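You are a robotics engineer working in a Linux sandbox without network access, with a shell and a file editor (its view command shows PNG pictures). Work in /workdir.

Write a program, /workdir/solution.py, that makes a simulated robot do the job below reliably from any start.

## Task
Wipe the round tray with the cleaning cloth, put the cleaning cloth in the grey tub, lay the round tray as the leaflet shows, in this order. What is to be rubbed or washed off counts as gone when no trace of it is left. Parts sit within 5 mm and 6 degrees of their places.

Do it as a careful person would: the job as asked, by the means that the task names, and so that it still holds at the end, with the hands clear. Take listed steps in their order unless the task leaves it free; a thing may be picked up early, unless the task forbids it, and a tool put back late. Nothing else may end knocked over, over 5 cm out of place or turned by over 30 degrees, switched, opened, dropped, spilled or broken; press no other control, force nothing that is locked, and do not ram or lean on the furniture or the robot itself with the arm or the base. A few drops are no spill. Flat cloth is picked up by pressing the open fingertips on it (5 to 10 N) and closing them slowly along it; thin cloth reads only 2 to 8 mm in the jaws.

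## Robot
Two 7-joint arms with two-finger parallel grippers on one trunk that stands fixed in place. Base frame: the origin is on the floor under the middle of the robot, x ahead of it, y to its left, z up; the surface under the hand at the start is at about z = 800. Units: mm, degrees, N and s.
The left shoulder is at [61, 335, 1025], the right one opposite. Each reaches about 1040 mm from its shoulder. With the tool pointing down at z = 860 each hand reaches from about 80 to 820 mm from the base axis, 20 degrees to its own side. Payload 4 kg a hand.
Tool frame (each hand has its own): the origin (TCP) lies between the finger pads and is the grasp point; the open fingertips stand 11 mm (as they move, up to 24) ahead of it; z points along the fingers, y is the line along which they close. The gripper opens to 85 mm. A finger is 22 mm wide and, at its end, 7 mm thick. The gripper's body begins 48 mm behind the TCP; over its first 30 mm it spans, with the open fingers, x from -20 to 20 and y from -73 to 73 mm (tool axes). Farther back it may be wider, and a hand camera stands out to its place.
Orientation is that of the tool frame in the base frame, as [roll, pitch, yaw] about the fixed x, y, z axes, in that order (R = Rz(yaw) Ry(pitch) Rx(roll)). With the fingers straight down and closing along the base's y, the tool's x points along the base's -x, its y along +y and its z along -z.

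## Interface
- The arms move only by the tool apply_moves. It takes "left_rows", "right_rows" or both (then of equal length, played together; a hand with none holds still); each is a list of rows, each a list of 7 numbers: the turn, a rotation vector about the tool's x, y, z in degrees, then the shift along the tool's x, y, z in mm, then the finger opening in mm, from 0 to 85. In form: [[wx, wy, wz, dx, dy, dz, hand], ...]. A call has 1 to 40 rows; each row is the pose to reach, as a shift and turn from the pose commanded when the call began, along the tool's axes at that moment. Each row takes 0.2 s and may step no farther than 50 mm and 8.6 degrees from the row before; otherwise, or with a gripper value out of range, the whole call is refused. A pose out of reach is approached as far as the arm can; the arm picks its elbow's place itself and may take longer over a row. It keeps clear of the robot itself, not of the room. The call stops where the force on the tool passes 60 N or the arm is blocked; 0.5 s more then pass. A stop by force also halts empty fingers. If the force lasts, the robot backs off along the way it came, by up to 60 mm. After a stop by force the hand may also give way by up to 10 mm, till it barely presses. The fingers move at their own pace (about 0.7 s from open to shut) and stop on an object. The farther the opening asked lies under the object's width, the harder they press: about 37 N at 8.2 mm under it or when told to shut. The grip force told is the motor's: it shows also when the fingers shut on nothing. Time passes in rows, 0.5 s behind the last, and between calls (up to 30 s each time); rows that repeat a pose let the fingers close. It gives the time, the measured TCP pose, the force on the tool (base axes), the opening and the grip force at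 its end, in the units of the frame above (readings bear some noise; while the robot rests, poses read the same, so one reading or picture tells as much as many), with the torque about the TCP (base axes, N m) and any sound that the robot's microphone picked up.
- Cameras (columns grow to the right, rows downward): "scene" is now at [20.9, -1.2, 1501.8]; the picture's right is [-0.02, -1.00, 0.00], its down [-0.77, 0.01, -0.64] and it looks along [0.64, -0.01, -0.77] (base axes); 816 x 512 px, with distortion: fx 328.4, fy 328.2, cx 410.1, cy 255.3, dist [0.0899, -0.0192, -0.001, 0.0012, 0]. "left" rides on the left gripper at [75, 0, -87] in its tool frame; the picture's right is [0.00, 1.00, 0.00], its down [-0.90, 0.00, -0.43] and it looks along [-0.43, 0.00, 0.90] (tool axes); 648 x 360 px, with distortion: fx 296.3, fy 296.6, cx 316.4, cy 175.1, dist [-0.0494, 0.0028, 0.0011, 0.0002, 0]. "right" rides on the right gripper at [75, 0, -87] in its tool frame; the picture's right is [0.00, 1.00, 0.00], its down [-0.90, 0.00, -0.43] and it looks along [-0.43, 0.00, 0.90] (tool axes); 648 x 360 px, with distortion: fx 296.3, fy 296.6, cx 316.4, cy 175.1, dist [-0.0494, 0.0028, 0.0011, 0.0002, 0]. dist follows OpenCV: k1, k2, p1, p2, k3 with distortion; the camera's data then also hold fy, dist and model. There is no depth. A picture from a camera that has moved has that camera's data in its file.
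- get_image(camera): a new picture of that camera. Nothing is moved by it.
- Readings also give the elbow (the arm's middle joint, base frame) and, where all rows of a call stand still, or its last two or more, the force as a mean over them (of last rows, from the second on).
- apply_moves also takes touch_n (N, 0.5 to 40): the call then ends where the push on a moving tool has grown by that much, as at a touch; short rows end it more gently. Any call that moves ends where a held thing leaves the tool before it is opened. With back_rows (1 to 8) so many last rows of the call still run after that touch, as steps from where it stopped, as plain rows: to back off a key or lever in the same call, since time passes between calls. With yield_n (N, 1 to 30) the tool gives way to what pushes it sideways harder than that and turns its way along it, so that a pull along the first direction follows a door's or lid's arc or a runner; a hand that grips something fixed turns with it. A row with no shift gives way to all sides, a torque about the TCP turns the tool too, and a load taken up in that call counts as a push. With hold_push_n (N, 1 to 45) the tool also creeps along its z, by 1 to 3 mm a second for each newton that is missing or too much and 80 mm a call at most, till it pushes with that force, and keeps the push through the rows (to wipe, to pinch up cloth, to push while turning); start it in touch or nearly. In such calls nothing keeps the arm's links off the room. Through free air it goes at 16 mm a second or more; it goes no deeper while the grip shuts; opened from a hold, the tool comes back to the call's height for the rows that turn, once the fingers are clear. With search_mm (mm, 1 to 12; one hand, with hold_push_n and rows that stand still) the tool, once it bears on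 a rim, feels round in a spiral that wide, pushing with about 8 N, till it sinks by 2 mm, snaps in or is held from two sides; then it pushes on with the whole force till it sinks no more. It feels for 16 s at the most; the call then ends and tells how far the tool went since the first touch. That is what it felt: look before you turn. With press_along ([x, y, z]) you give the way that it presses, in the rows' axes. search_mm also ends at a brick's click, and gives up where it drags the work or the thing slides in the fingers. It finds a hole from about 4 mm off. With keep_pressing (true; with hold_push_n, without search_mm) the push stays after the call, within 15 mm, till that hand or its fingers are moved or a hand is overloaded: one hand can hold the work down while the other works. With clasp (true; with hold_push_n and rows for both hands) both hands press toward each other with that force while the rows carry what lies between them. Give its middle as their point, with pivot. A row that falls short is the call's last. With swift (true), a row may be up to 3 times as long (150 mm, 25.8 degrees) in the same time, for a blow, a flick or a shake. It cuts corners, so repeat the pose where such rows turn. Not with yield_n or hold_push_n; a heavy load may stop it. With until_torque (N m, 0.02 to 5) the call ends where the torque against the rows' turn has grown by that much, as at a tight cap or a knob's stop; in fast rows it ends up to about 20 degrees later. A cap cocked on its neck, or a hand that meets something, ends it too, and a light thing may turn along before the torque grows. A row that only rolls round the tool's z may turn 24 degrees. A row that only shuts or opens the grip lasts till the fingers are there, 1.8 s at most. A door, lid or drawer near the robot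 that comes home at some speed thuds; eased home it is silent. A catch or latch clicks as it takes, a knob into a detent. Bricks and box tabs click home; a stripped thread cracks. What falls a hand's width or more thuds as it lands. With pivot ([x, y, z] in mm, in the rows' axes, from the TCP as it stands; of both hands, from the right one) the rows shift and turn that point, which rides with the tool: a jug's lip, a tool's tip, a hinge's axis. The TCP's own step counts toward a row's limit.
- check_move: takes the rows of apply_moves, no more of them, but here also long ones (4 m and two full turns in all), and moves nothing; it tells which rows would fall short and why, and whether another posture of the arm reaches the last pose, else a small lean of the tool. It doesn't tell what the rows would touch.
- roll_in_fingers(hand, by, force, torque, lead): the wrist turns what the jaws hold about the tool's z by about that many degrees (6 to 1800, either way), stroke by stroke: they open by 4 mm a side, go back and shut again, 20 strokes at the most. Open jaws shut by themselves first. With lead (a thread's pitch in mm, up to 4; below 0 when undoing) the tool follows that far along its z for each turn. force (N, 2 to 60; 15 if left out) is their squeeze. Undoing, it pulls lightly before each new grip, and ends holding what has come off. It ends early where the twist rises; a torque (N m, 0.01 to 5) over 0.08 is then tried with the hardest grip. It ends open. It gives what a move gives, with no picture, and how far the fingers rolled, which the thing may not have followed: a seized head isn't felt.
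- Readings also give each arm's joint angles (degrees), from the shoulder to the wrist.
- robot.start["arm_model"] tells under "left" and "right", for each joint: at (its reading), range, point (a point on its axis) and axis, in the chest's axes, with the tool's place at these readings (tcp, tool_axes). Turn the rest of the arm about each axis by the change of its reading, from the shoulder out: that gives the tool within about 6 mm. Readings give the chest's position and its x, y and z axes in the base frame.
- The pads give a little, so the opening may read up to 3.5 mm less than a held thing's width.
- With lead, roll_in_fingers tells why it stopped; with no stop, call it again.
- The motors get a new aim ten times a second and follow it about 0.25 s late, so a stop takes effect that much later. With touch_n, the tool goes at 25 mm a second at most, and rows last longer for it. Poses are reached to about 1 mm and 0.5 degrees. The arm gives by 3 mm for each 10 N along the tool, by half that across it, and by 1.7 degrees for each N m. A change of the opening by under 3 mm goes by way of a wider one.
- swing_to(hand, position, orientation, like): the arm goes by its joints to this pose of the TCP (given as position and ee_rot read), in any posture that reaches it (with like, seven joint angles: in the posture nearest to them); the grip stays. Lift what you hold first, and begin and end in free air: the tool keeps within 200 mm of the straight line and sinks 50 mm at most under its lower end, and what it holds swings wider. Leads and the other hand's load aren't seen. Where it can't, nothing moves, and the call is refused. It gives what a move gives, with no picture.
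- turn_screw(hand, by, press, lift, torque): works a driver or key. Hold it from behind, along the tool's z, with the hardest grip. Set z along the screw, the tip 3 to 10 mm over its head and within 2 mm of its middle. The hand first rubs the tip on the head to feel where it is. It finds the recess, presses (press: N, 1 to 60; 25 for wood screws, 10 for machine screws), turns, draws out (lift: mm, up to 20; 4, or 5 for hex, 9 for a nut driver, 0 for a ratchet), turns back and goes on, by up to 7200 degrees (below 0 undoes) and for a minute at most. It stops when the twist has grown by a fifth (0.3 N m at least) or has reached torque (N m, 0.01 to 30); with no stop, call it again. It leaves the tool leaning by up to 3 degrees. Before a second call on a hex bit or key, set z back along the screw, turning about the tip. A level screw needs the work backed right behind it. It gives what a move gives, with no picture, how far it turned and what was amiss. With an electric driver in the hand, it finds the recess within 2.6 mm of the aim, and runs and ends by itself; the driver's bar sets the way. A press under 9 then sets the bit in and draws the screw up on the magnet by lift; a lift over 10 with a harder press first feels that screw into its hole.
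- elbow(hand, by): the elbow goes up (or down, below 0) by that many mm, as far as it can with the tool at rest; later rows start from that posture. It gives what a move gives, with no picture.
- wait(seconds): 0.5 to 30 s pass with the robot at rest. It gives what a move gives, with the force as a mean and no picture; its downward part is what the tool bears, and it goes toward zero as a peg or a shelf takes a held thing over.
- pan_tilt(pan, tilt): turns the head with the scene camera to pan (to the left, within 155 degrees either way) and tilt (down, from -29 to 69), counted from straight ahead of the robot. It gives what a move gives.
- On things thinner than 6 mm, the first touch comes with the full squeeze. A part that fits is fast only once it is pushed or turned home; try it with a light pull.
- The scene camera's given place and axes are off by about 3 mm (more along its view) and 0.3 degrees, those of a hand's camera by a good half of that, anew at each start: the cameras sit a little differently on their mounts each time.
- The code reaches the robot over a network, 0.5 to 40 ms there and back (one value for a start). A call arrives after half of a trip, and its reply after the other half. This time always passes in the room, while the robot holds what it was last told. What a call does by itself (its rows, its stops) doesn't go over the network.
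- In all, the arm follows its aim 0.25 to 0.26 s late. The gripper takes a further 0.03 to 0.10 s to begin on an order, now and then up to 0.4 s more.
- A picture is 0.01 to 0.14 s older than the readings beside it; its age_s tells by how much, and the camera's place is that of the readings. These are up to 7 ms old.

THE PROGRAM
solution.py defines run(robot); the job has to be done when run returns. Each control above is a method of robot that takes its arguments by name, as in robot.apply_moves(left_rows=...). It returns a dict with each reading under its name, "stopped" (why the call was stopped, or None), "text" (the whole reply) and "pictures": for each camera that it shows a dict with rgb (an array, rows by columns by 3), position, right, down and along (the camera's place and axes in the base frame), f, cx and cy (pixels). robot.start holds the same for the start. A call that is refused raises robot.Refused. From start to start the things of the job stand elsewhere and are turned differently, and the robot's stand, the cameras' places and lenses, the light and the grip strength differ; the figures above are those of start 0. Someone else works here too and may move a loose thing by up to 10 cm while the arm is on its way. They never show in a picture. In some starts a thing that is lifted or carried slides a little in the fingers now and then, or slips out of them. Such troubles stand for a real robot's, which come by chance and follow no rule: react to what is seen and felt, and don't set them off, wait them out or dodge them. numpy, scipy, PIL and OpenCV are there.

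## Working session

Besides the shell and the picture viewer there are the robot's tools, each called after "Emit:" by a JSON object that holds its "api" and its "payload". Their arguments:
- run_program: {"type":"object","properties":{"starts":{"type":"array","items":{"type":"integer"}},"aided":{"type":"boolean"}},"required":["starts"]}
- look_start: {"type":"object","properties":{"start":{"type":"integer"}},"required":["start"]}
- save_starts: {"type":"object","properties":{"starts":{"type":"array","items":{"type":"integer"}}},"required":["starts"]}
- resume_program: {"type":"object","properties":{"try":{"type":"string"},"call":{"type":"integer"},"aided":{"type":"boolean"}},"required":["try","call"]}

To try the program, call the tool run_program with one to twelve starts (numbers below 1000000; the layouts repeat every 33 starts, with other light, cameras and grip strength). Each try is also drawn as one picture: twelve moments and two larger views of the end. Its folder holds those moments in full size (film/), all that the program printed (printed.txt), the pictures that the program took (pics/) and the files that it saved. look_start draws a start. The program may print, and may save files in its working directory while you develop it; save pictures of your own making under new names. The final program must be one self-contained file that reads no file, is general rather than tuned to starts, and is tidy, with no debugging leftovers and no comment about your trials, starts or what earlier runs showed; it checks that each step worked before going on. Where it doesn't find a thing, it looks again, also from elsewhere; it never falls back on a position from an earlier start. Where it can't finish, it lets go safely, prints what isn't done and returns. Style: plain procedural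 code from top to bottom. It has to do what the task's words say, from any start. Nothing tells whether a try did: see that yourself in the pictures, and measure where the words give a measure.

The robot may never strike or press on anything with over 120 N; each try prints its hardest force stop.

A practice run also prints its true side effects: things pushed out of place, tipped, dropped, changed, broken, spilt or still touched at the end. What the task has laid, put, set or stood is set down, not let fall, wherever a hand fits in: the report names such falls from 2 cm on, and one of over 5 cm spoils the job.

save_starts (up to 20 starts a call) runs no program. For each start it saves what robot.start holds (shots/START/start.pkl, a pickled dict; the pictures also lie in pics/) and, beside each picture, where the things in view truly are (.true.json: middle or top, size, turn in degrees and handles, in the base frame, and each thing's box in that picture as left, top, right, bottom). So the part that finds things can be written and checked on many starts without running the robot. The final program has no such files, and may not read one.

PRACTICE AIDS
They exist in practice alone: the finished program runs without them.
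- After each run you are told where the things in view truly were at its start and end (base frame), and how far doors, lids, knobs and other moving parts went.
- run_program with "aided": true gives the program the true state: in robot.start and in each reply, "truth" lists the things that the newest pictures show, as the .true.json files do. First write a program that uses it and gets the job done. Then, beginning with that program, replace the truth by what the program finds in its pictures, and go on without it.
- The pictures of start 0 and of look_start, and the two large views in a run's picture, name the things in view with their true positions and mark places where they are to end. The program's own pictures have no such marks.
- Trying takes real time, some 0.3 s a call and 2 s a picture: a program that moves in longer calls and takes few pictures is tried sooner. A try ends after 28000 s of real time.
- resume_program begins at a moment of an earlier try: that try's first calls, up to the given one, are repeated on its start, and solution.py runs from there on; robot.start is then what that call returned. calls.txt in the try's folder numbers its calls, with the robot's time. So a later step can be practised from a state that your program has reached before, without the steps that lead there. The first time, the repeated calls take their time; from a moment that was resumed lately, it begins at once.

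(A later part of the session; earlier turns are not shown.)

View /workdir/v/m.png

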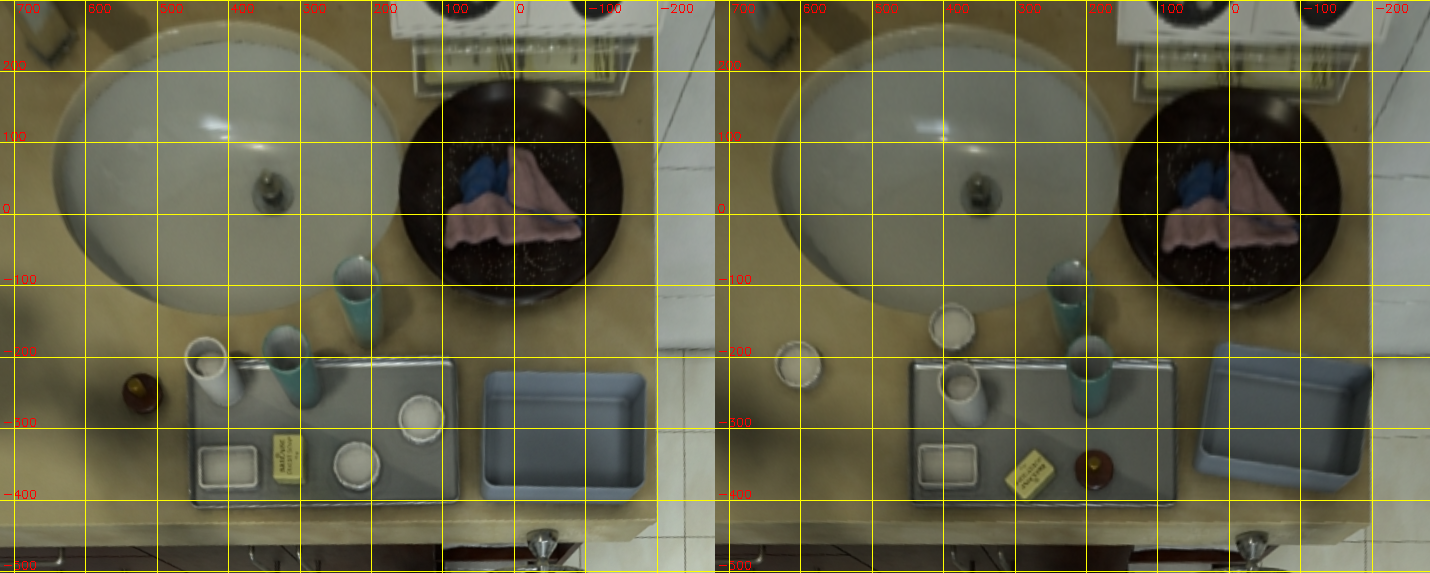

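```bash
cd /workdir && ls && cat build.sh && wc -l src/* && cat src/a_head.py src/b_see.py
```

```text
base.py
build.sh
cam.py
e1.py
e2.py
e3.py
e4.py
errs.py
geo.py
lay.py
leaf.py
lib0.py
log.txt
m1.py
mont.py
off.py
pics
runs
sh.py
shots
solution.py
src
src_v1
start0
summ.py
t1.py
t10.py
t11.py
t12.py
t13.py
t14.py
t2.py
t3.py
t4.py
t5.py
t6.py
t7.py
t8.py
t9.py
truth.py
v
x1.py
x2.py
#!/bin/bash
cd /workdir; cat src/[a-g]_*.py > solution.py
if [ "$1" = dev ]; then echo '_WRAP="confirm follow look_closely measure_tray inspect_tray survey calibrate find_cloth cloth_points plan_pinch count_specks plan_next pick_up held_part set_down put_back carry_height transfer"' >> solution.py; cat src/z_dev.py >> solution.py; [ -n "$2" ] && cat $2 >> solution.py; fi
python -c "import ast;ast.parse(open('solution.py').read())" && wc -l solution.py
   64 src/a_head.py
  206 src/b_see.py
  124 src/c_move.py
  171 src/d_plan.py
  184 src/e_find.py
  155 src/f_wipe.py
  216 src/g_lay.py
   60 src/z_dev.py
 1180 total
"""Wipe the round tray, put the cloth in the grey tub and lay the tray as the leaflet shows."""
from itertools import product

import cv2
import numpy as np
from scipy import fft
from scipy.ndimage import map_coordinates
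from scipy.spatial.transform import Rotation

UP = np.array([0.0, 0.0, 1.0])
COUNTER = 800.0
CAMERA = np.array([75.0, 0.0, -87.0])
SHOULDER = {"left": np.array([61.0, 335.0, 1025.0]), "right": np.array([61.0, -335.0, 1025.0])}

# Weights on log(R, G, B): an edge counts where this mix falls from the inside to the outside.
# Glare on the steel can outshine the white parts, so a CONTRAST edge counts either way.
DARK, CONTRAST = (-0.33, -0.33, -0.33), (0.33, 0.33, 0.33)
TEAL, NOT_TEAL = (-2.0, 1.3, 0.7), (2.0, -1.3, -0.7)
LEMON, GOLD = (-1.4, 2.3, -0.8), (0.3, 0.7, -1.0)
RED, BLUE, PINK = (1.2, -1.4, -0.3), (-1.0, -0.2, 1.2), (1.0, -1.6, 0.6)
FAINT, CLEAR = 0.35, 0.55

# Half length, half width, corner radius and height of each kind of thing.
SHAPE = {
    "tray": (151, 151, 151, 30), "steel": (185, 100, 12, 14), "tub": (105, 75, 14, 55),
    "coaster": (31.3, 31.3, 31.3, 11.3), "beaker": (28.8, 28.8, 28.8, 88), "jar": (27, 27, 27, 60),
    "lid": (27, 27, 27, 31), "dish": (40, 28, 7, 12.7), "soap": (30, 20, 3, 22),
}
# The edges that a thing shows: inset from its outline, height over its foot, colour.
EDGES = {
    "tray": [(1.5, 29, DARK)],
    "steel": [(0, 13, BLUE)],
    "tub": [(0, 55, BLUE), (3.5, 55, DARK)],
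    "coaster": [(0.2, 11, CONTRAST), (3.6, 11, DARK)],
    "beaker": [(0, 88, TEAL), (3, 88, NOT_TEAL)],
    "jar": [(0, 60, CONTRAST), (3.5, 60, DARK)],
    "lid": [(-0.2, 10.5, RED), (19.5, 30, GOLD)],
    "dish": [(0, 12.7, CONTRAST), (4, 12.7, DARK)],
    "soap": [(0.2, 19.5, LEMON)],
}
# Ways to grip a part: place and closing direction in its frame, width, height of the contact and of the tips.
GRIPS = {
    "coaster": [((0, 0), None, 62.6, 7, 2)],
    "beaker": [((0, 0), None, 57.6, 84, 62)],
    "jar": [((0, 0), None, 54, 45, 26)],
    "lid": [((0, 0), None, 15, 23, 13)],
    "soap": [((0, 0), 90, 40, 17, 11), ((0, 0), 0, 60, 17, 11)],
    "dish": [((0, 0), 90, 56, 8, 2)] + [((x, 0), 0, 4, 9, 5.5) for x in (-38, 38)]
            + [((0, y), 90, 4, 9, 5.5) for y in (-26, 26)],
}
# The leaflet's plan, stage by stage: kind and place from the round tray's middle.
LEAFLET = [
    [("jar", -50, -55), ("dish", -50, 40), ("coaster", 50, 46), ("coaster", 50, -46)],
    [("lid", -50, -55), ("soap", -50, 40)],
    [("beaker", 50, 46), ("beaker", 50, -46)],
]
LEAFLET_YAW = -90.0
# What a part rests on when it is laid, and how far over that thing's foot.
RESTS_ON = {"lid": "jar", "soap": "dish", "beaker": "coaster"}
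SEAT = {"lid": 52.7, "soap": 5.0, "beaker": 5.0}
PARTS = ["lid", "soap", "beaker", "beaker", "dish", "jar", "coaster", "coaster"]
FLOOR = {"tray": 5.0, "steel": 4.0, "tub": 4.0}
TRAVEL = 940.0
PARK = {"left": np.array([330.0, 640.0, 1120.0, 0.0, 18.0]), "right": np.array([400.0, -450.0, 1094.0, 0.0, 18.0])}


# ---------------------------------------------------------------- geometry

def about_z(yaw):
    return Rotation.from_euler("z", yaw, degrees=True).as_matrix()


def wrap(angle, period=360.0):
    return (angle + period / 2) % period - period / 2


def is_round(kind):
    return SHAPE[kind][0] == SHAPE[kind][2]


def thing(kind, foot, yaw=0.0):
    return {"kind": kind, "foot": np.array(foot, float), "yaw": float(yaw)}


def outline(kind, inset=0.0, count=64):
    """Points along a thing's outline in its own frame, and their outward normals."""
    a, b, r = SHAPE[kind][:3]
    if is_round(kind):
        t = np.linspace(0, 2 * np.pi, count, endpoint=False)
        normals = np.c_[np.cos(t), np.sin(t), 0 * t]
        return normals * (r - inset), normals
    points, normals = [], []
    for along, out, half, far in ((0, 1, a, b), (1, 0, b, a)):
        for s in np.linspace(r - half, half - r, round(count / 2 * half / (a + b))):
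            for side in (-1, 1):
                normals.append(side * np.eye(3)[out])
                points.append(s * np.eye(3)[along] + (far - inset) * normals[-1])
    return np.array(points), np.array(normals)


def beside(item, points):
    """Level distance of points from a thing's outline, below zero inside it."""
    a, b, r = SHAPE[item["kind"]][:3]
    q = np.abs((points - item["foot"]) @ about_z(item["yaw"]))[..., :2] - [a - r, b - r]
    return np.linalg.norm(np.maximum(q, 0), axis=-1) + np.minimum(q.max(axis=-1), 0) - r


def apart(item, other):
    """Level distance between two things."""
    return np.linalg.norm((item["foot"] - other["foot"])[:2])


def askew(item, other):
    """The turn between two things, as far as their shape shows it."""
    return 0.0 if is_round(item["kind"]) else wrap(item["yaw"] - other["yaw"], 180)


def fingertip(opening):
    """How far the fingertips stand ahead of the TCP."""
    return np.interp(opening, [10, 25, 40, 55, 70, 85], [24.2, 23.8, 22.5, 20.1, 16.3, 11.0])


def finger_sections(opening):
    """Cuts through one finger from its tip back: half width, inner and outer side, z."""
    tip, inner = fingertip(opening), opening / 2
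    return np.array([(11, inner, inner + 7, tip), (11, inner, inner + 13, tip - 7),
                     (14, inner, inner + 16, tip - 39), (15, inner - 3, inner + 34, tip - 45),
                     (20, 0, 68, -85)])


# ---------------------------------------------------------------- seeing

def project(view, points):
    """Pixel columns and rows of points in the base frame."""
    q = (points - view["position"]) @ view["axes"].T
    x, y = q[..., 0] / np.maximum(q[..., 2], 1), q[..., 1] / np.maximum(q[..., 2], 1)
    k1, k2, p1, p2, k3 = view["dist"]
    r2 = np.minimum(x * x + y * y, 3)
    gain = 1 + r2 * (k1 + r2 * (k2 + r2 * k3))
    return (view["f"] * (x * gain + 2 * p1 * x * y + p2 * (r2 + 2 * x * x)) + view["cx"],
            view["fy"] * (y * gain + p1 * (r2 + 2 * y * y) + 2 * p2 * x * y) + view["cy"])


def make_view(picture, tool=None, shift=(0, 0, 0)):
    """A picture ready for matching; "free" marks the pixels that the fingers do not hide."""
    u, _, v = np.linalg.svd(np.array([picture["right"], picture["down"], picture["along"]], float))
    view = {key: picture[key] for key in ("f", "cx", "cy")}
    view.update(axes=u @ v, position=np.array(picture["position"], float) + shift,
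                fy=picture.get("fy", picture["f"]), dist=picture.get("dist", [0] * 5))
    view["log"] = cv2.GaussianBlur(np.log(np.asarray(picture["rgb"], np.float32) + 20), (0, 0), 0.6)
    free = np.zeros(view["log"].shape[:2], np.uint8)
    free[3:-3, 3:-3] = 1
    if tool is not None:
        cuts = finger_sections(tool["width"])
        for side in (-1, 1):
            for pair in (cuts[:3], cuts[2:4], [cuts[3], (18, 25, 68, -55)]):
                corners = np.array([(sx * x, side * y, z) for x, y0, y1, z in pair
                                    for y in (y0, y1) for sx in (-1, 1)])
                pixels = np.transpose(project(view, tool["at"] + corners @ tool["axes"].T))
                cv2.fillConvexPoly(free, cv2.convexHull(pixels.astype(np.int32)), 0)
        free = cv2.erode(free, np.ones((7, 7), np.uint8))
    view["free"] = free.astype(np.float32)
    return view


def mix(view, colour):
    if colour not in view:
        view[colour] = view["log"] @ np.float32(colour)
    return view[colour]


def plan_grid(middle, half, step):
    xs, ys = (np.arange(-round(h / step), round(h / step) + 1) * step for h in half)
    return np.stack(np.meshgrid(middle[0] + xs, middle[1] + ys, [0.0], indexing="ij"), -1)[:, :, 0]


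def from_above(view, image, grid, z):
    """The picture as it would lie on the level plane at height z."""
    u, v = project(view, grid + z * UP)
    return cv2.remap(image, u.astype(np.float32), v.astype(np.float32), cv2.INTER_LINEAR)


def search(kind, views, middle, half, z, count=1):
    """The places within middle +- half where the views best show a thing of this kind."""
    size = SHAPE[kind][0] if is_round(kind) else np.hypot(*SHAPE[kind][:2])
    step = 1.5 if size < 60 else 3.0
    pad = int(size / step) + 2
    grid = plan_grid(middle, np.add(half, pad * step), step)
    padded = [fft.next_fast_len(n) for n in grid.shape[:2]]
    inner = np.s_[:grid.shape[0] - 2 * pad, :grid.shape[1] - 2 * pad]

    def stencil(inset, yaw, power):
        points, normals = (p @ about_z(yaw).T for p in outline(kind, inset, 160))
        marks = np.zeros(padded, np.complex64)
        values = (-normals[:, 0] - 1j * normals[:, 1]) ** power if power else 1
        np.add.at(marks, tuple(np.round(points[:, :2] / step + pad).astype(int).T), values)
        return fft.fft2(marks).conj() / len(points) / len(EDGES[kind])

    slopes, seen = [], 0
    for view in views:
        pixel = np.linalg.norm(view["position"] - [*middle[:2], z]) / view["f"]
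        slopes.append([])
        for inset, height, colour in EDGES[kind]:
            image = cv2.GaussianBlur(mix(view, colour), (0, 0), max(0.3, 0.4 * step / pixel))
            flat, free = (from_above(view, i, grid, z + height) for i in (image, view["free"]))
            dx, dy = np.gradient(flat * np.float32(max(1, pixel / step)))
            slope = (dx + 1j * dy) / np.sqrt(dx * dx + dy * dy + 0.03 ** 2)
            slopes[-1].append(fft.fft2(free * slope ** (1 + (colour == CONTRAST)), padded))
            seen = seen + fft.ifft2(fft.fft2(free, padded) * stencil(inset, 0, 0)).real[inner]
    yaws = [0.0] if is_round(kind) else np.arange(-180, 0, np.degrees(2.5 * step / size))
    slack = cv2.getStructuringElement(cv2.MORPH_ELLIPSE, (2 * round(4.5 / step) + 1,) * 2)
    maps = []
    for yaw in yaws:
        stencils = [stencil(inset, yaw, 1 + (colour == CONTRAST)) for inset, _, colour in EDGES[kind]]
        matches = [fft.ifft2(sum(f * s for f, s in zip(fields, stencils))).real[inner] for fields in slopes]
        maps.append(sum(0.2 * m + 0.8 * cv2.dilate(m.copy(), slack) for m in matches))
    best = np.max(maps, axis=0) / np.maximum(cv2.dilate(seen, slack), 0.5 if len(views) == 1 else 1.3)
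    turn, grid, found = np.argmax(maps, axis=0), grid[pad:-pad, pad:-pad], []
    for _ in range(count):
        cell = np.unravel_index(best.argmax(), best.shape)
        found.append(dict(thing(kind, grid[cell] + z * UP, yaws[turn[cell]]), score=float(best[cell])))
        best[np.linalg.norm(grid - grid[cell], axis=2) < 25] = -1
    return found


def edge_scores(item, views, changes, gap):
    """How well the edges fit for each change (x, y, z, lean about x, lean about y, yaw) of a thing."""
    kind = item["kind"]
    turns = Rotation.from_euler("zyx", changes[:, :2:-1] + [item["yaw"], 0, 0], degrees=True).as_matrix()
    middle = EDGES[kind][0][1] * UP
    total, seen = 0, 0
    for view in views:
        pixel = np.linalg.norm(view["position"] - item["foot"] - middle) / view["f"]
        for inset, height, colour in EDGES[kind]:
            points, normals = outline(kind, inset, 72)
            if colour == LEMON:  # a block's outline runs along its foot on the side that faces the camera
                toward = (view["position"] - item["foot"]) @ about_z(item["yaw"]) - points
                height = np.where((toward * normals).sum(axis=1, keepdims=True) > 0, 3, height)
            pair = points + height * UP - middle + np.multiply.outer([-gap * pixel, gap * pixel], normals)
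            u, v = project(view, pair[:, None] @ turns.transpose(0, 2, 1) + changes[:, None, :3] + item["foot"] + middle)
            inside, outside = map_coordinates(mix(view, colour), [v, u], order=1)
            free = map_coordinates(view["free"], [v[1], u[1]], order=1)
            fall = np.tanh((inside - outside) / 0.25)
            total = total + (np.maximum(fall, -0.6 * fall * (colour == CONTRAST)) * free).mean(axis=1)
            seen = seen + free.mean(axis=1)
    return total / np.maximum(seen, 0.3 * len(EDGES[kind]))


def refine(item, views, spread):
    """Fit a thing's edges closely; spread gives the doubt in x, y, z, lean about x and y, and yaw."""
    spread = np.array(spread, float) * [1, 1, 1, 1, 1, not is_round(item["kind"])] + 1e-4
    random = np.random.default_rng(0)
    mean, cover = np.zeros(6), np.eye(6)
    for gap in np.geomspace(2.0, 0.9, 14):
        draws = random.multivariate_normal(mean, cover, 240)
        merit = edge_scores(item, views, draws * spread, gap) - 0.002 * (draws ** 2).sum(axis=1)
        best = draws[np.argsort(-merit)[:30]]
        cover = 0.3 * cover + 0.7 * (best - mean).T @ (best - mean) / len(best)
        mean = best.mean(axis=0)
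    change = mean * spread
    lean = Rotation.from_euler("yx", change[4:2:-1], degrees=True)
    middle = EDGES[item["kind"]][0][1] * UP
    fitted = thing(item["kind"], item["foot"] + change[:3] + middle - lean.apply(middle), item["yaw"] + change[5])
    return dict(fitted, lean=lean, score=float(edge_scores(item, views, change[None], 1.2)[0]))


def along_ray(item, view, z):
    """The thing's foot if it stands at height z and still shows at the same spot in the view."""
    ray = item["foot"] + EDGES[item["kind"]][0][1] * UP - view["position"]
    return item["foot"] + ray * (z - item["foot"][2]) / ray[2]
```

```bash
cd /workdir && cat src/c_move.py src/d_plan.py
```

```text
# ---------------------------------------------------------------- moving
# A pose is (x, y, z, heading, tilt): the heading is the side the camera is on, the tilt swings the fingers to it.

def tool_axes(pose):
    return Rotation.from_euler("xyz", [180, -pose[4], pose[3]], degrees=True).as_matrix()


def at_height(pose, z):
    return np.r_[pose[:2], z, pose[3:]]


def raised(pose, by):
    return at_height(pose, pose[2] + by)


def bearing(hand, point):
    return np.degrees(np.arctan2(*(point[:2] - SHOULDER[hand][:2])[::-1]))


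def in_reach(hand, pose):
    wrist = pose[:3] - 309.5 * tool_axes(pose)[:, 2]
    return 280 < np.linalg.norm(wrist - SHOULDER[hand]) < 712 and abs(pose[3] - bearing(hand, pose)) < 120


def note(job, reply):
    for hand in SHOULDER:
        if hand + "_position" in reply:
            arm = job[hand]
            axes = Rotation.from_euler("xyz", reply[hand + "_ee_rot"], degrees=True).as_matrix()
            heading = arm["pose"][3] + wrap(np.degrees(np.arctan2(axes[0, 1], -axes[1, 1])) - arm["pose"][3])
            arm.update(at=np.array(reply[hand + "_position"], float), axes=axes, width=reply[hand + "_width"])
            arm["pose"] = np.r_[arm["at"], heading, np.degrees(np.arcsin(axes[2, 0]))]
    return reply.get("stopped")


def move(job, hand, stops, step=45.0, rest=0, **options):
    """Go through the stops along straight lines; gives the reason if the arm was stopped."""
    arm = job[hand]
    poses = [arm["pose"]]
    for stop in stops:
        way = stop - poses[-1]
        count = int(max(np.linalg.norm(way[:3]) / step, np.linalg.norm(way[3:]) / 7.5)) + 1
        poses += list(poses[-1] + np.outer(np.arange(1, count + 1) / count, way))
    poses = poses[1:] + poses[-1:] * rest
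    for batch in np.array_split(poses, (len(poses) + 23) // 24):
        rows = [[*Rotation.from_matrix(arm["axes"].T @ tool_axes(pose)).as_rotvec(degrees=True),
                 *(pose[:3] - arm["at"]) @ arm["axes"], arm["opening"]] for pose in batch]
        arm["pose"][3] = batch[len(batch) // 2][3]
        stopped = note(job, job["robot"].apply_moves(**{hand + "_rows": np.array(rows).tolist()}, **options))
        if stopped:
            return stopped
        if np.linalg.norm(arm["at"] - batch[-1][:3]) > 25 and "hold_push_n" not in options:
            return "the arm fell short"
    return None


def settle(job, hand, pose):
    """Take out what error is left after a move."""
    for _ in range(2):
        error = job[hand]["pose"] - pose
        if np.abs(error[:3]).max() < 1.1 and np.abs(error[3:]).max() < 0.7 or move(job, hand, [pose], touch_n=6):
            return


def set_opening(job, hand, *openings, **options):
    job[hand]["opening"] = float(openings[-1])
    rows = [[0.0] * 6 + [float(opening)] for opening in openings]
    return note(job, job["robot"].apply_moves(**{hand + "_rows": rows}, **options))


def let_go(job, hand, opening):
    job[hand]["load"] = None
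    set_opening(job, hand, *np.linspace(job[hand]["width"], opening, 3)[1:], opening)
    move(job, hand, [raised(job[hand]["pose"], 40)], step=15)


def travel(job, hand, pose, opening=85.0):
    """Take an empty hand to a pose, over the top of everything on the counter."""
    arm, other = job[hand], "left" if hand == "right" else "right"
    if np.linalg.norm(job[other]["at"] - PARK[other][:3]) > 150 and pose is not PARK[hand]:
        park(job, other)
    for _ in range(3):
        if arm["at"][2] < TRAVEL - 15:
            move(job, hand, [at_height(arm["pose"], TRAVEL)])
        arm["opening"] = float(opening)
        stops = [at_height(pose, TRAVEL), pose] if pose[2] < TRAVEL else [pose]
        stopped = move(job, hand, stops, rest=1)
        if not stopped and np.linalg.norm(arm["at"] - pose[:3]) < 8:
            return
    raise RuntimeError(f"the {hand} hand did not get where it was sent ({stopped})")


def park(job, hand):
    if np.linalg.norm(job[hand]["pose"] - PARK[hand]) > 10:
        travel(job, hand, PARK[hand])


def snap(job, camera):
    picture = job["robot"].get_image(camera=camera)["pictures"][camera]
    if camera == "scene":
        return make_view(picture, shift=job["scene shift"])
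    arm = job[camera]
    return make_view(picture, arm, arm["axes"] @ arm["camera shift"])


def viewpoint(hand, point, distance, turn=0.0):
    """A pose from which the hand's camera looks down on a point."""
    for tilt, back in ((20, 20), (10, 0), (0, -30), (30, 50), (40, 100), (0, -90), (50, 150)):
        pose = np.r_[point[:2], point[2] + distance, bearing(hand, point) + turn, tilt]
        pose[:3] -= tool_axes(pose) @ CAMERA + about_z(pose[3]) @ [back, 0, 0]
        pose[2] = max(pose[2], TRAVEL)
        if in_reach(hand, pose):
            return pose
    return None


def look_at(job, hand, point, distance=235.0, turn=0.0):
    pose = viewpoint(hand, point, distance, turn)
    if pose is None:
        raise RuntimeError(f"the {hand} hand cannot look at {np.round(point)}")
    travel(job, hand, pose)
    return snap(job, hand)


# ---------------------------------------------------------------- planning

def hand_points(opening):
    """Points on the outside of the hand, in the tool frame."""
    cuts = finger_sections(opening)
    cuts = np.concatenate([np.linspace(a, b, n) for a, b, n in zip(cuts, cuts[1:], (2, 5, 2, 5))])
    points = [(sx * x, side * y, z) for x, y0, y1, z in cuts for y in np.linspace(y0, y1, 3)
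              for sx in (-1, -0.33, 0.33, 1) for side in (-1, 1)]
    for x0, x1, y, z in ((-20, 20, 22, -48), (-55, -20, 15, -82), (62, 97, 14, -84), (-38, 38, 38, -100)):
        points += [(x, side * y, z) for x in np.linspace(x0, x1, 4) for side in (-1, 0, 1)]
    return np.array(points)


def clearance(things, points):
    """The least distance of the points from the things; trays and the tub are hollow."""
    least = 30.0
    for item in things:
        out = beside(item, points)
        over = points[:, 2] - item["foot"][2] - SHAPE[item["kind"]][3]
        if item["kind"] == "tray":
            over = over - np.minimum(out + 5, 0)
        if item["kind"] in FLOOR:
            out = np.maximum(out, -out - {"tray": 30, "steel": 5, "tub": 12}[item["kind"]])
        least = min(least, np.maximum(out, over).min())
    return least


def others(job, part, place):
    """What stands in the way at a place: all but the part itself and what it rests on there."""
    return [job[kind] for kind in FLOOR] + [
        other for other in job["parts"] if other is not part and not (
            other["foot"][2] < place["foot"][2] - 2 and apart(other, place) < 20)]


def grip_pose(item, grip, heading, tilt):
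    offset, _, width, contact, tips = grip
    pose = np.r_[item["foot"] + about_z(item["yaw"]) @ [*offset, contact], heading, tilt]
    lean = np.radians(tilt)
    pose[:3] += tool_axes(pose)[:, 2] * ((contact - tips - 11 * abs(np.sin(lean))) / np.cos(lean) - fingertip(width))
    return pose


def rate_poses(job, hand, part, place, grip, heading, tilt, gaps):
    """Merit, clearance, pose and opening for the hand that holds the part at a place."""
    pose = grip_pose(place, grip, heading, tilt)
    top = max(TRAVEL, pose[2] - place["foot"][2] + COUNTER + 115)
    if not (in_reach(hand, pose) and in_reach(hand, at_height(pose, top))):
        return []
    near = [item for item in others(job, part, place) if beside(item, pose[:3]) < 130]
    failures = sum(np.linalg.norm((pose - failed) * [1, 1, 1, 0.4, 1]) < 12 for failed in job["failed grips"])
    cost, rated = ((heading - bearing(hand, pose)) / 80) ** 2 + 4 * failures, []
    for gap in gaps:
        opening = min(85.0, grip[2] + 2 * gap)
        clear = clearance(near, pose[:3] + hand_points(opening) @ tool_axes(pose).T)
        rated.append((min(clear, 7) + 2 * min(clear, 3) + 0.4 * min(clear, gap) + 0.03 * clear - cost, clear, pose, opening))
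    return rated


def best_pose(job, hand, part, place, grip, side, tilt, gaps, turns):
    """The best rated way to have the part in this grip at a place, or None."""
    rated = []
    for turn in turns:
        turned, ahead = dict(place, yaw=place["yaw"] + turn), bearing(hand, place["foot"])
        for heading in range(0, 360, 12) if side is None else [turned["yaw"] + grip[1] + side]:
            rated += rate_poses(job, hand, part, turned, grip, ahead + wrap(heading - ahead), tilt, gaps)
    return max((r for r in rated if r[1] > 1), key=lambda r: r[0], default=None)


def plan_transfer(job, hand, part, goal):
    """The best way for one hand to take a part to a goal, or None."""
    best, kind = None, part["kind"]
    footprint = np.r_[outline(kind)[0], outline(kind)[0] / 2] @ about_z(goal["yaw"]).T
    if clearance(others(job, part, goal), goal["foot"] + footprint) < 1:
        return None
    for grip in GRIPS[kind]:
        pinch = grip[2] < 10
        for side, tilt in product([None] if is_round(kind) else [90, -90], (0, 6) if pinch else (0, 8, 15, 22, 30)):
            put = best_pose(job, hand, part, goal, grip, side, tilt, (3,), (0, 180) if kind == "dish" else (0,))
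            take = put and best_pose(job, hand, part, part, grip, side, tilt, (3, 5.5, 9), (0,))
            if take:
                merit = take[0] + put[0] - tilt / 12 - 10 * pinch
                if best is None or merit > best["merit"]:
                    best = {"merit": merit, "clear": min(take[1], put[1]), "hand": hand, "part": part, "goal": goal,
                            "grip": grip, "take": take[2], "wide": take[3], "put": put[2], "loose": put[3]}
    return best


def carry_height(job, plan):
    """The lowest height of the part's foot at which it and the hand pass over everything on the way."""
    part, take, put = plan["part"], plan["take"], plan["put"]
    things = [job[kind] for kind in FLOOR] + [item for item in job["parts"] if item is not part]
    reach = np.hypot(*SHAPE[part["kind"]][:2]) if not is_round(part["kind"]) else SHAPE[part["kind"]][0]
    drop = take[2] - part["foot"][2]
    ring = (outline("coaster", count=16)[1] * (reach + np.hypot(*plan["grip"][0])) - drop * UP)
    lowest = max(part["foot"][2], plan["goal"]["foot"][2]) + 25
    for height in np.arange(lowest, COUNTER + 110, 10):
        poses = np.linspace(at_height(take, height + drop), at_height(put, height + drop), 30)
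        points = [pose[:3] + np.r_[ring, hand_points(plan["grip"][2]) @ tool_axes(pose).T] for pose in poses]
        if clearance(things, np.concatenate(points)) > 14:
            return height
    return COUNTER + 115


def free_places(job, part):
    """The roomiest spots on the steel tray for setting a part down in between."""
    steel, size = job["steel"], SHAPE[part["kind"]][0]
    spots = plan_grid((0, 0), np.array(SHAPE["steel"][:2]) - size - 20, 8).reshape(-1, 3)
    spots = steel["foot"] + spots @ about_z(steel["yaw"]).T + FLOOR["steel"] * UP
    room = np.min([beside(item, spots) for item in job["parts"]] + [8 - 2 * beside(steel, spots) - size], axis=0) - size
    worth = np.minimum(room, 45) - np.linalg.norm(spots - SHOULDER["right"], axis=1) / 40
    places = []
    while len(places) < 5 and room[worth.argmax()] > 10 and worth.max() > -100:
        places.append(spots[worth.argmax()])
        worth[np.linalg.norm(spots - places[-1], axis=1) < 45] = -100
    yaws = [0] if is_round(part["kind"]) else LEAFLET_YAW + np.array([0, 45, -45, 90, -90])
    return [thing(part["kind"], spot, yaw) for spot in places for yaw in yaws]


def plan_relay(job, part, goal):
    """The best way to set a part down where the right hand can take it on to its goal."""
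    best = None
    for place in free_places(job, part):
        kept = dict(part)
        part.update(place)
        onward = plan_transfer(job, "right", part, goal)
        part.update(kept)
        for hand in ("right", "left") if onward else ():
            plan = plan_transfer(job, hand, part, place)
            if plan:
                plan.update(merit=plan["merit"] + onward["merit"], clear=min(plan["clear"], onward["clear"]))
                best = plan if best is None or plan["merit"] > best["merit"] else best
        if best and best["clear"] > 6:
            break
    return best


def plan_aside(job, part):
    """A way to get a part out of the way, or None."""
    for place in free_places(job, part):
        plan = plan_transfer(job, "right", part, place) or plan_transfer(job, "left", part, place)
        if plan:
            return plan
    return None


def plan_next(job, goals, spare):
    """Choose the next transfer: straight to a goal if it can be, else a relay, else clear a neighbour away."""
    pairs = [(part, goal) for goal in goals for part in spare if part["kind"] == goal["kind"]]
    pairs.sort(key=lambda pair: apart(*pair) > 30)
    best = None
    for part, _ in pairs:
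        if on_top(job, part) is not None:
            return plan_aside(job, on_top(job, part))
    for relay in (False, True):
        for part, goal in pairs:
            plan = plan_relay(job, part, goal) if relay else plan_transfer(job, "right", part, goal)
            if plan and (best is None or plan["clear"] > best["clear"]):
                best = plan
                if best["clear"] > 4:
                    return best
        if best and best["clear"] > 2:
            return best
    for part, goal in pairs:
        for other in sorted(spare, key=lambda item: beside(item, part["foot"])):
            if other is not part and min(beside(other, part["foot"]), beside(other, goal["foot"])) < 80:
                plan = plan_aside(job, other)
                if plan:
                    return plan
    return best
```

```bash
cd /workdir && cat src/e_find.py
```

```text
# ---------------------------------------------------------------- finding things

def support(job, item):
    """The part that a thing rests on at its place, or None."""
    return next((part for part in job["parts"] if part["kind"] == RESTS_ON.get(item["kind"]) and apart(part, item) < 12), None)


def on_top(job, part):
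    """The part that rests on this one, or None."""
    return next((other for other in job["parts"] if support(job, other) is part), None)


def on_tray(job, item):
    return beside(job["tray"], item["foot"]) < 0


def level(job, item):
    """The height at which a part's foot rests at its place."""
    if support(job, item) is not None:
        return support(job, item)["foot"][2] + SEAT[item["kind"]]
    return COUNTER + max([FLOOR[kind] for kind in FLOOR if beside(job[kind], item["foot"]) < 0], default=0)


def in_view(view, item):
    """The share of a thing's top edge that the picture can show."""
    u, v = project(view, item["foot"] + outline(item["kind"])[0] @ about_z(item["yaw"]).T + SHAPE[item["kind"]][3] * UP)
    return map_coordinates(view["free"], [v, u], order=1).mean()


def confirm(job, part, view):
    """Fit a known part anew in a close view; gives how well it shows there, or 0 if it is gone."""
    rough = search(part["kind"], [view], part["foot"], (12, 12), part["foot"][2])[0]
    if rough["score"] < CLEAR:
        return rough["score"] if rough["score"] > FAINT and apart(rough, part) < 6 else 0
    fine = refine(rough, [view], (1.5, 1.5, 2, 0, 0, 2))
    part.update(foot=along_ray(fine, view, level(job, fine)), yaw=part["yaw"] + askew(fine, part))
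    return rough["score"]


def follow(item, view):
    """A tray or the tub as the view shows it, at its old place or near it; None if it does not show."""
    guesses = [item] + search(item["kind"], [view], item["foot"], (110, 110), COUNTER, 3)
    fine = max((refine(guess, [view], (5, 5, 0, 0, 0, 1.5)) for guess in guesses), key=lambda fit: fit["score"])
    return fine if fine["score"] > 0.45 else None


def look_closely(job, hand, part):
    """Look down on a part and fit it anew; gives the view, or None if the part is gone."""
    best, shown = None, 0
    for turn in (0, 50, -50):
        if shown < CLEAR and viewpoint(hand, part["foot"], 235, turn) is not None:
            view = look_at(job, hand, part["foot"], turn=turn)
            score = confirm(job, part, view)
            if score > shown:
                best, shown = view, score
    if best is None:
        job["parts"] = [other for other in job["parts"] if other is not part]
        job["ruled out"].append(part)
    return best


def read_print(soap, view):
    """Set the soap's yaw so that its print reads upright: the upper line of it is the bolder one."""
    grid = soap["foot"] + plan_grid((0, 0), (23, 14), 0.5) @ about_z(soap["yaw"]).T
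    flat = from_above(view, mix(view, DARK), grid, SHAPE["soap"][3])
    ink = (flat - cv2.morphologyEx(flat, cv2.MORPH_OPEN, np.ones((15, 15), np.uint8))).mean(axis=0)
    if ink[8:28].sum() > ink[29:49].sum():
        soap["yaw"] += 180


def look_at_tray(job):
    return look_at(job, "right", job["tray"]["foot"], 335)


def find_tray(job):
    """Find the round tray from the head, then closely from the right hand."""
    for pan in (None, -15, 15, 0):
        park(job, "right")
        if pan is not None:
            note(job, job["robot"].pan_tilt(pan=pan, tilt=48))
        for rough in search("tray", [snap(job, "scene")], (650, 0), (300, 550), COUNTER, 2):
            if rough["score"] > 0.5 and viewpoint("right", rough["foot"], 335) is not None:
                job["tray"] = follow(rough, look_at(job, "right", rough["foot"], 335))
                if job["tray"]:
                    if apart(job["tray"], rough) < 15:
                        job["scene shift"] = job["scene shift"] + job["tray"]["foot"] - rough["foot"]
                    return
    raise RuntimeError("the round tray was not found")


def measure_tray(job):
    """Fit the round tray in three close views; what is on it has moved with it."""
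    laid, before = [part for part in job["parts"] if on_tray(job, part)], job["tray"]
    job["tray"] = follow(before, look_at_tray(job))
    if job["tray"] is None:
        find_tray(job)
    views = [look_at(job, "right", job["tray"]["foot"] + [x, y, 0], 245) for x, y in ((-50, -50), (40, 0), (-50, 45))]
    job["tray"] = refine(job["tray"], views, (2, 2, 0, 0, 0, 0))
    if apart(job["tray"], before) > 3:
        for part in laid:
            part["foot"] = part["foot"] + job["tray"]["foot"] - before["foot"]


def inspect_tray(job, view):
    """See that the round tray and the parts on it are where they were; false if a part is gone."""
    seen = follow(job["tray"], view)
    if seen is None or apart(seen, job["tray"]) > 4.5:
        measure_tray(job)
        view = look_at_tray(job)
    count = len(job["parts"])
    for part in [part for part in job["parts"] if on_tray(job, part) and on_top(job, part) is None]:
        seen = dict(part)
        if in_view(view, part) > 0.7 and (not confirm(job, seen, view) or max(apart(seen, part), abs(askew(seen, part))) > 3):
            look_closely(job, "right", part)
    return len(job["parts"]) == count


def find_parts(job, views, least):
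    """Add the parts that the views show to those known on the round tray; gives the kinds still missing."""
    middle, wanted = job["tray"]["foot"], list(PARTS)
    job["parts"] = [part for part in job["parts"] if on_tray(job, part)]
    for part in job["parts"]:
        wanted.remove(part["kind"])
    for kind in dict.fromkeys(wanted):
        found = search(kind, views, middle + [-150, 270, 0], (310, 500), COUNTER + 2, 12)
        for base in job["parts"]:
            if base["kind"] == RESTS_ON.get(kind) and on_top(job, base) is None:
                found += search(kind, views, base["foot"], (8, 8), base["foot"][2] + SEAT[kind])
        for rough in sorted(found, key=lambda item: -item["score"]):
            taken = any(apart(part, rough) < 42 and part is not support(job, rough) for part in job["parts"])
            mistaken = any(apart(item, rough) < 10 and item["kind"] == kind for item in job["ruled out"])
            in_basin = rough["foot"][0] > middle[0] - 50 and beside(job["tray"], rough["foot"]) > 60
            if kind in wanted and not (taken or mistaken or in_basin) and rough["score"] > least - 0.1 * (kind == "beaker"):
                rough["foot"][2] = level(job, rough)
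                job["parts"].append(dict(rough, tries=0))
                wanted.remove(kind)
    return wanted


def survey(job):
    """Find the steel tray, the tub and all parts not yet laid, with all three cameras."""
    middle = job["tray"]["foot"]
    for shift, least in (((0, 0), 0.48), ((-40, -90), 0.44), ((40, 70), 0.38)):
        park(job, "left")
        park(job, "right")
        views = [snap(job, "scene")]
        for hand, y in (("left", 540), ("right", middle[1] + 200 + shift[1])):
            travel(job, hand, np.array([middle[0] - 370 + shift[0], y, 1094, 0, 18]))
            views.append(snap(job, hand))
        if job["parts"]:
            views.append(look_at_tray(job))
        for kind in ("steel", "tub"):
            rough = search(kind, views, middle + [-280, 170, 0], (150, 400), COUNTER)[0]
            if rough["score"] > FAINT:
                job[kind] = refine(rough, views[2:3], (3, 3, 0, 0, 0, 1.5))
        missing = [kind for kind in ("steel", "tub") if job[kind] is None] or find_parts(job, views, least)
        job["just surveyed"] = True
        if not missing:
            return
    job["ruled out"] = []
    if job["steel"] is None or job["tub"] is None:
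        raise RuntimeError("the grey tub or the steel tray was not found")


def calibrate(job, hand):
    """See one round part from three sides to learn how the hand's camera sits on its mount."""
    turns = (-80, 0, 80)
    for part in sorted(job["parts"], key=lambda item: abs(np.linalg.norm(item["foot"] - SHOULDER[hand]) - 520)):
        if is_round(part["kind"]) and all(viewpoint(hand, part["foot"], 235, turn) is not None for turn in turns):
            rows, seen = [], []
            for turn in turns:
                view = look_at(job, hand, part["foot"], turn=turn)
                rough = search(part["kind"], [view], part["foot"], (15, 15), part["foot"][2])[0]
                if rough["score"] < CLEAR:
                    break
                seen += list(refine(rough, [view], (1.5, 1.5, 4, 0, 0, 0))["foot"] - part["foot"])
                rows += list(np.c_[np.eye(3)[:, :2], -job[hand]["axes"]])
            else:
                answer = np.linalg.lstsq(np.array(rows), np.array(seen), rcond=None)[0]
                if np.abs(np.array(rows) @ answer - seen).max() < 2.5 and np.abs(answer[2:]).max() < 9:
                    job[hand]["camera shift"] = answer[2:]
                    return
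```

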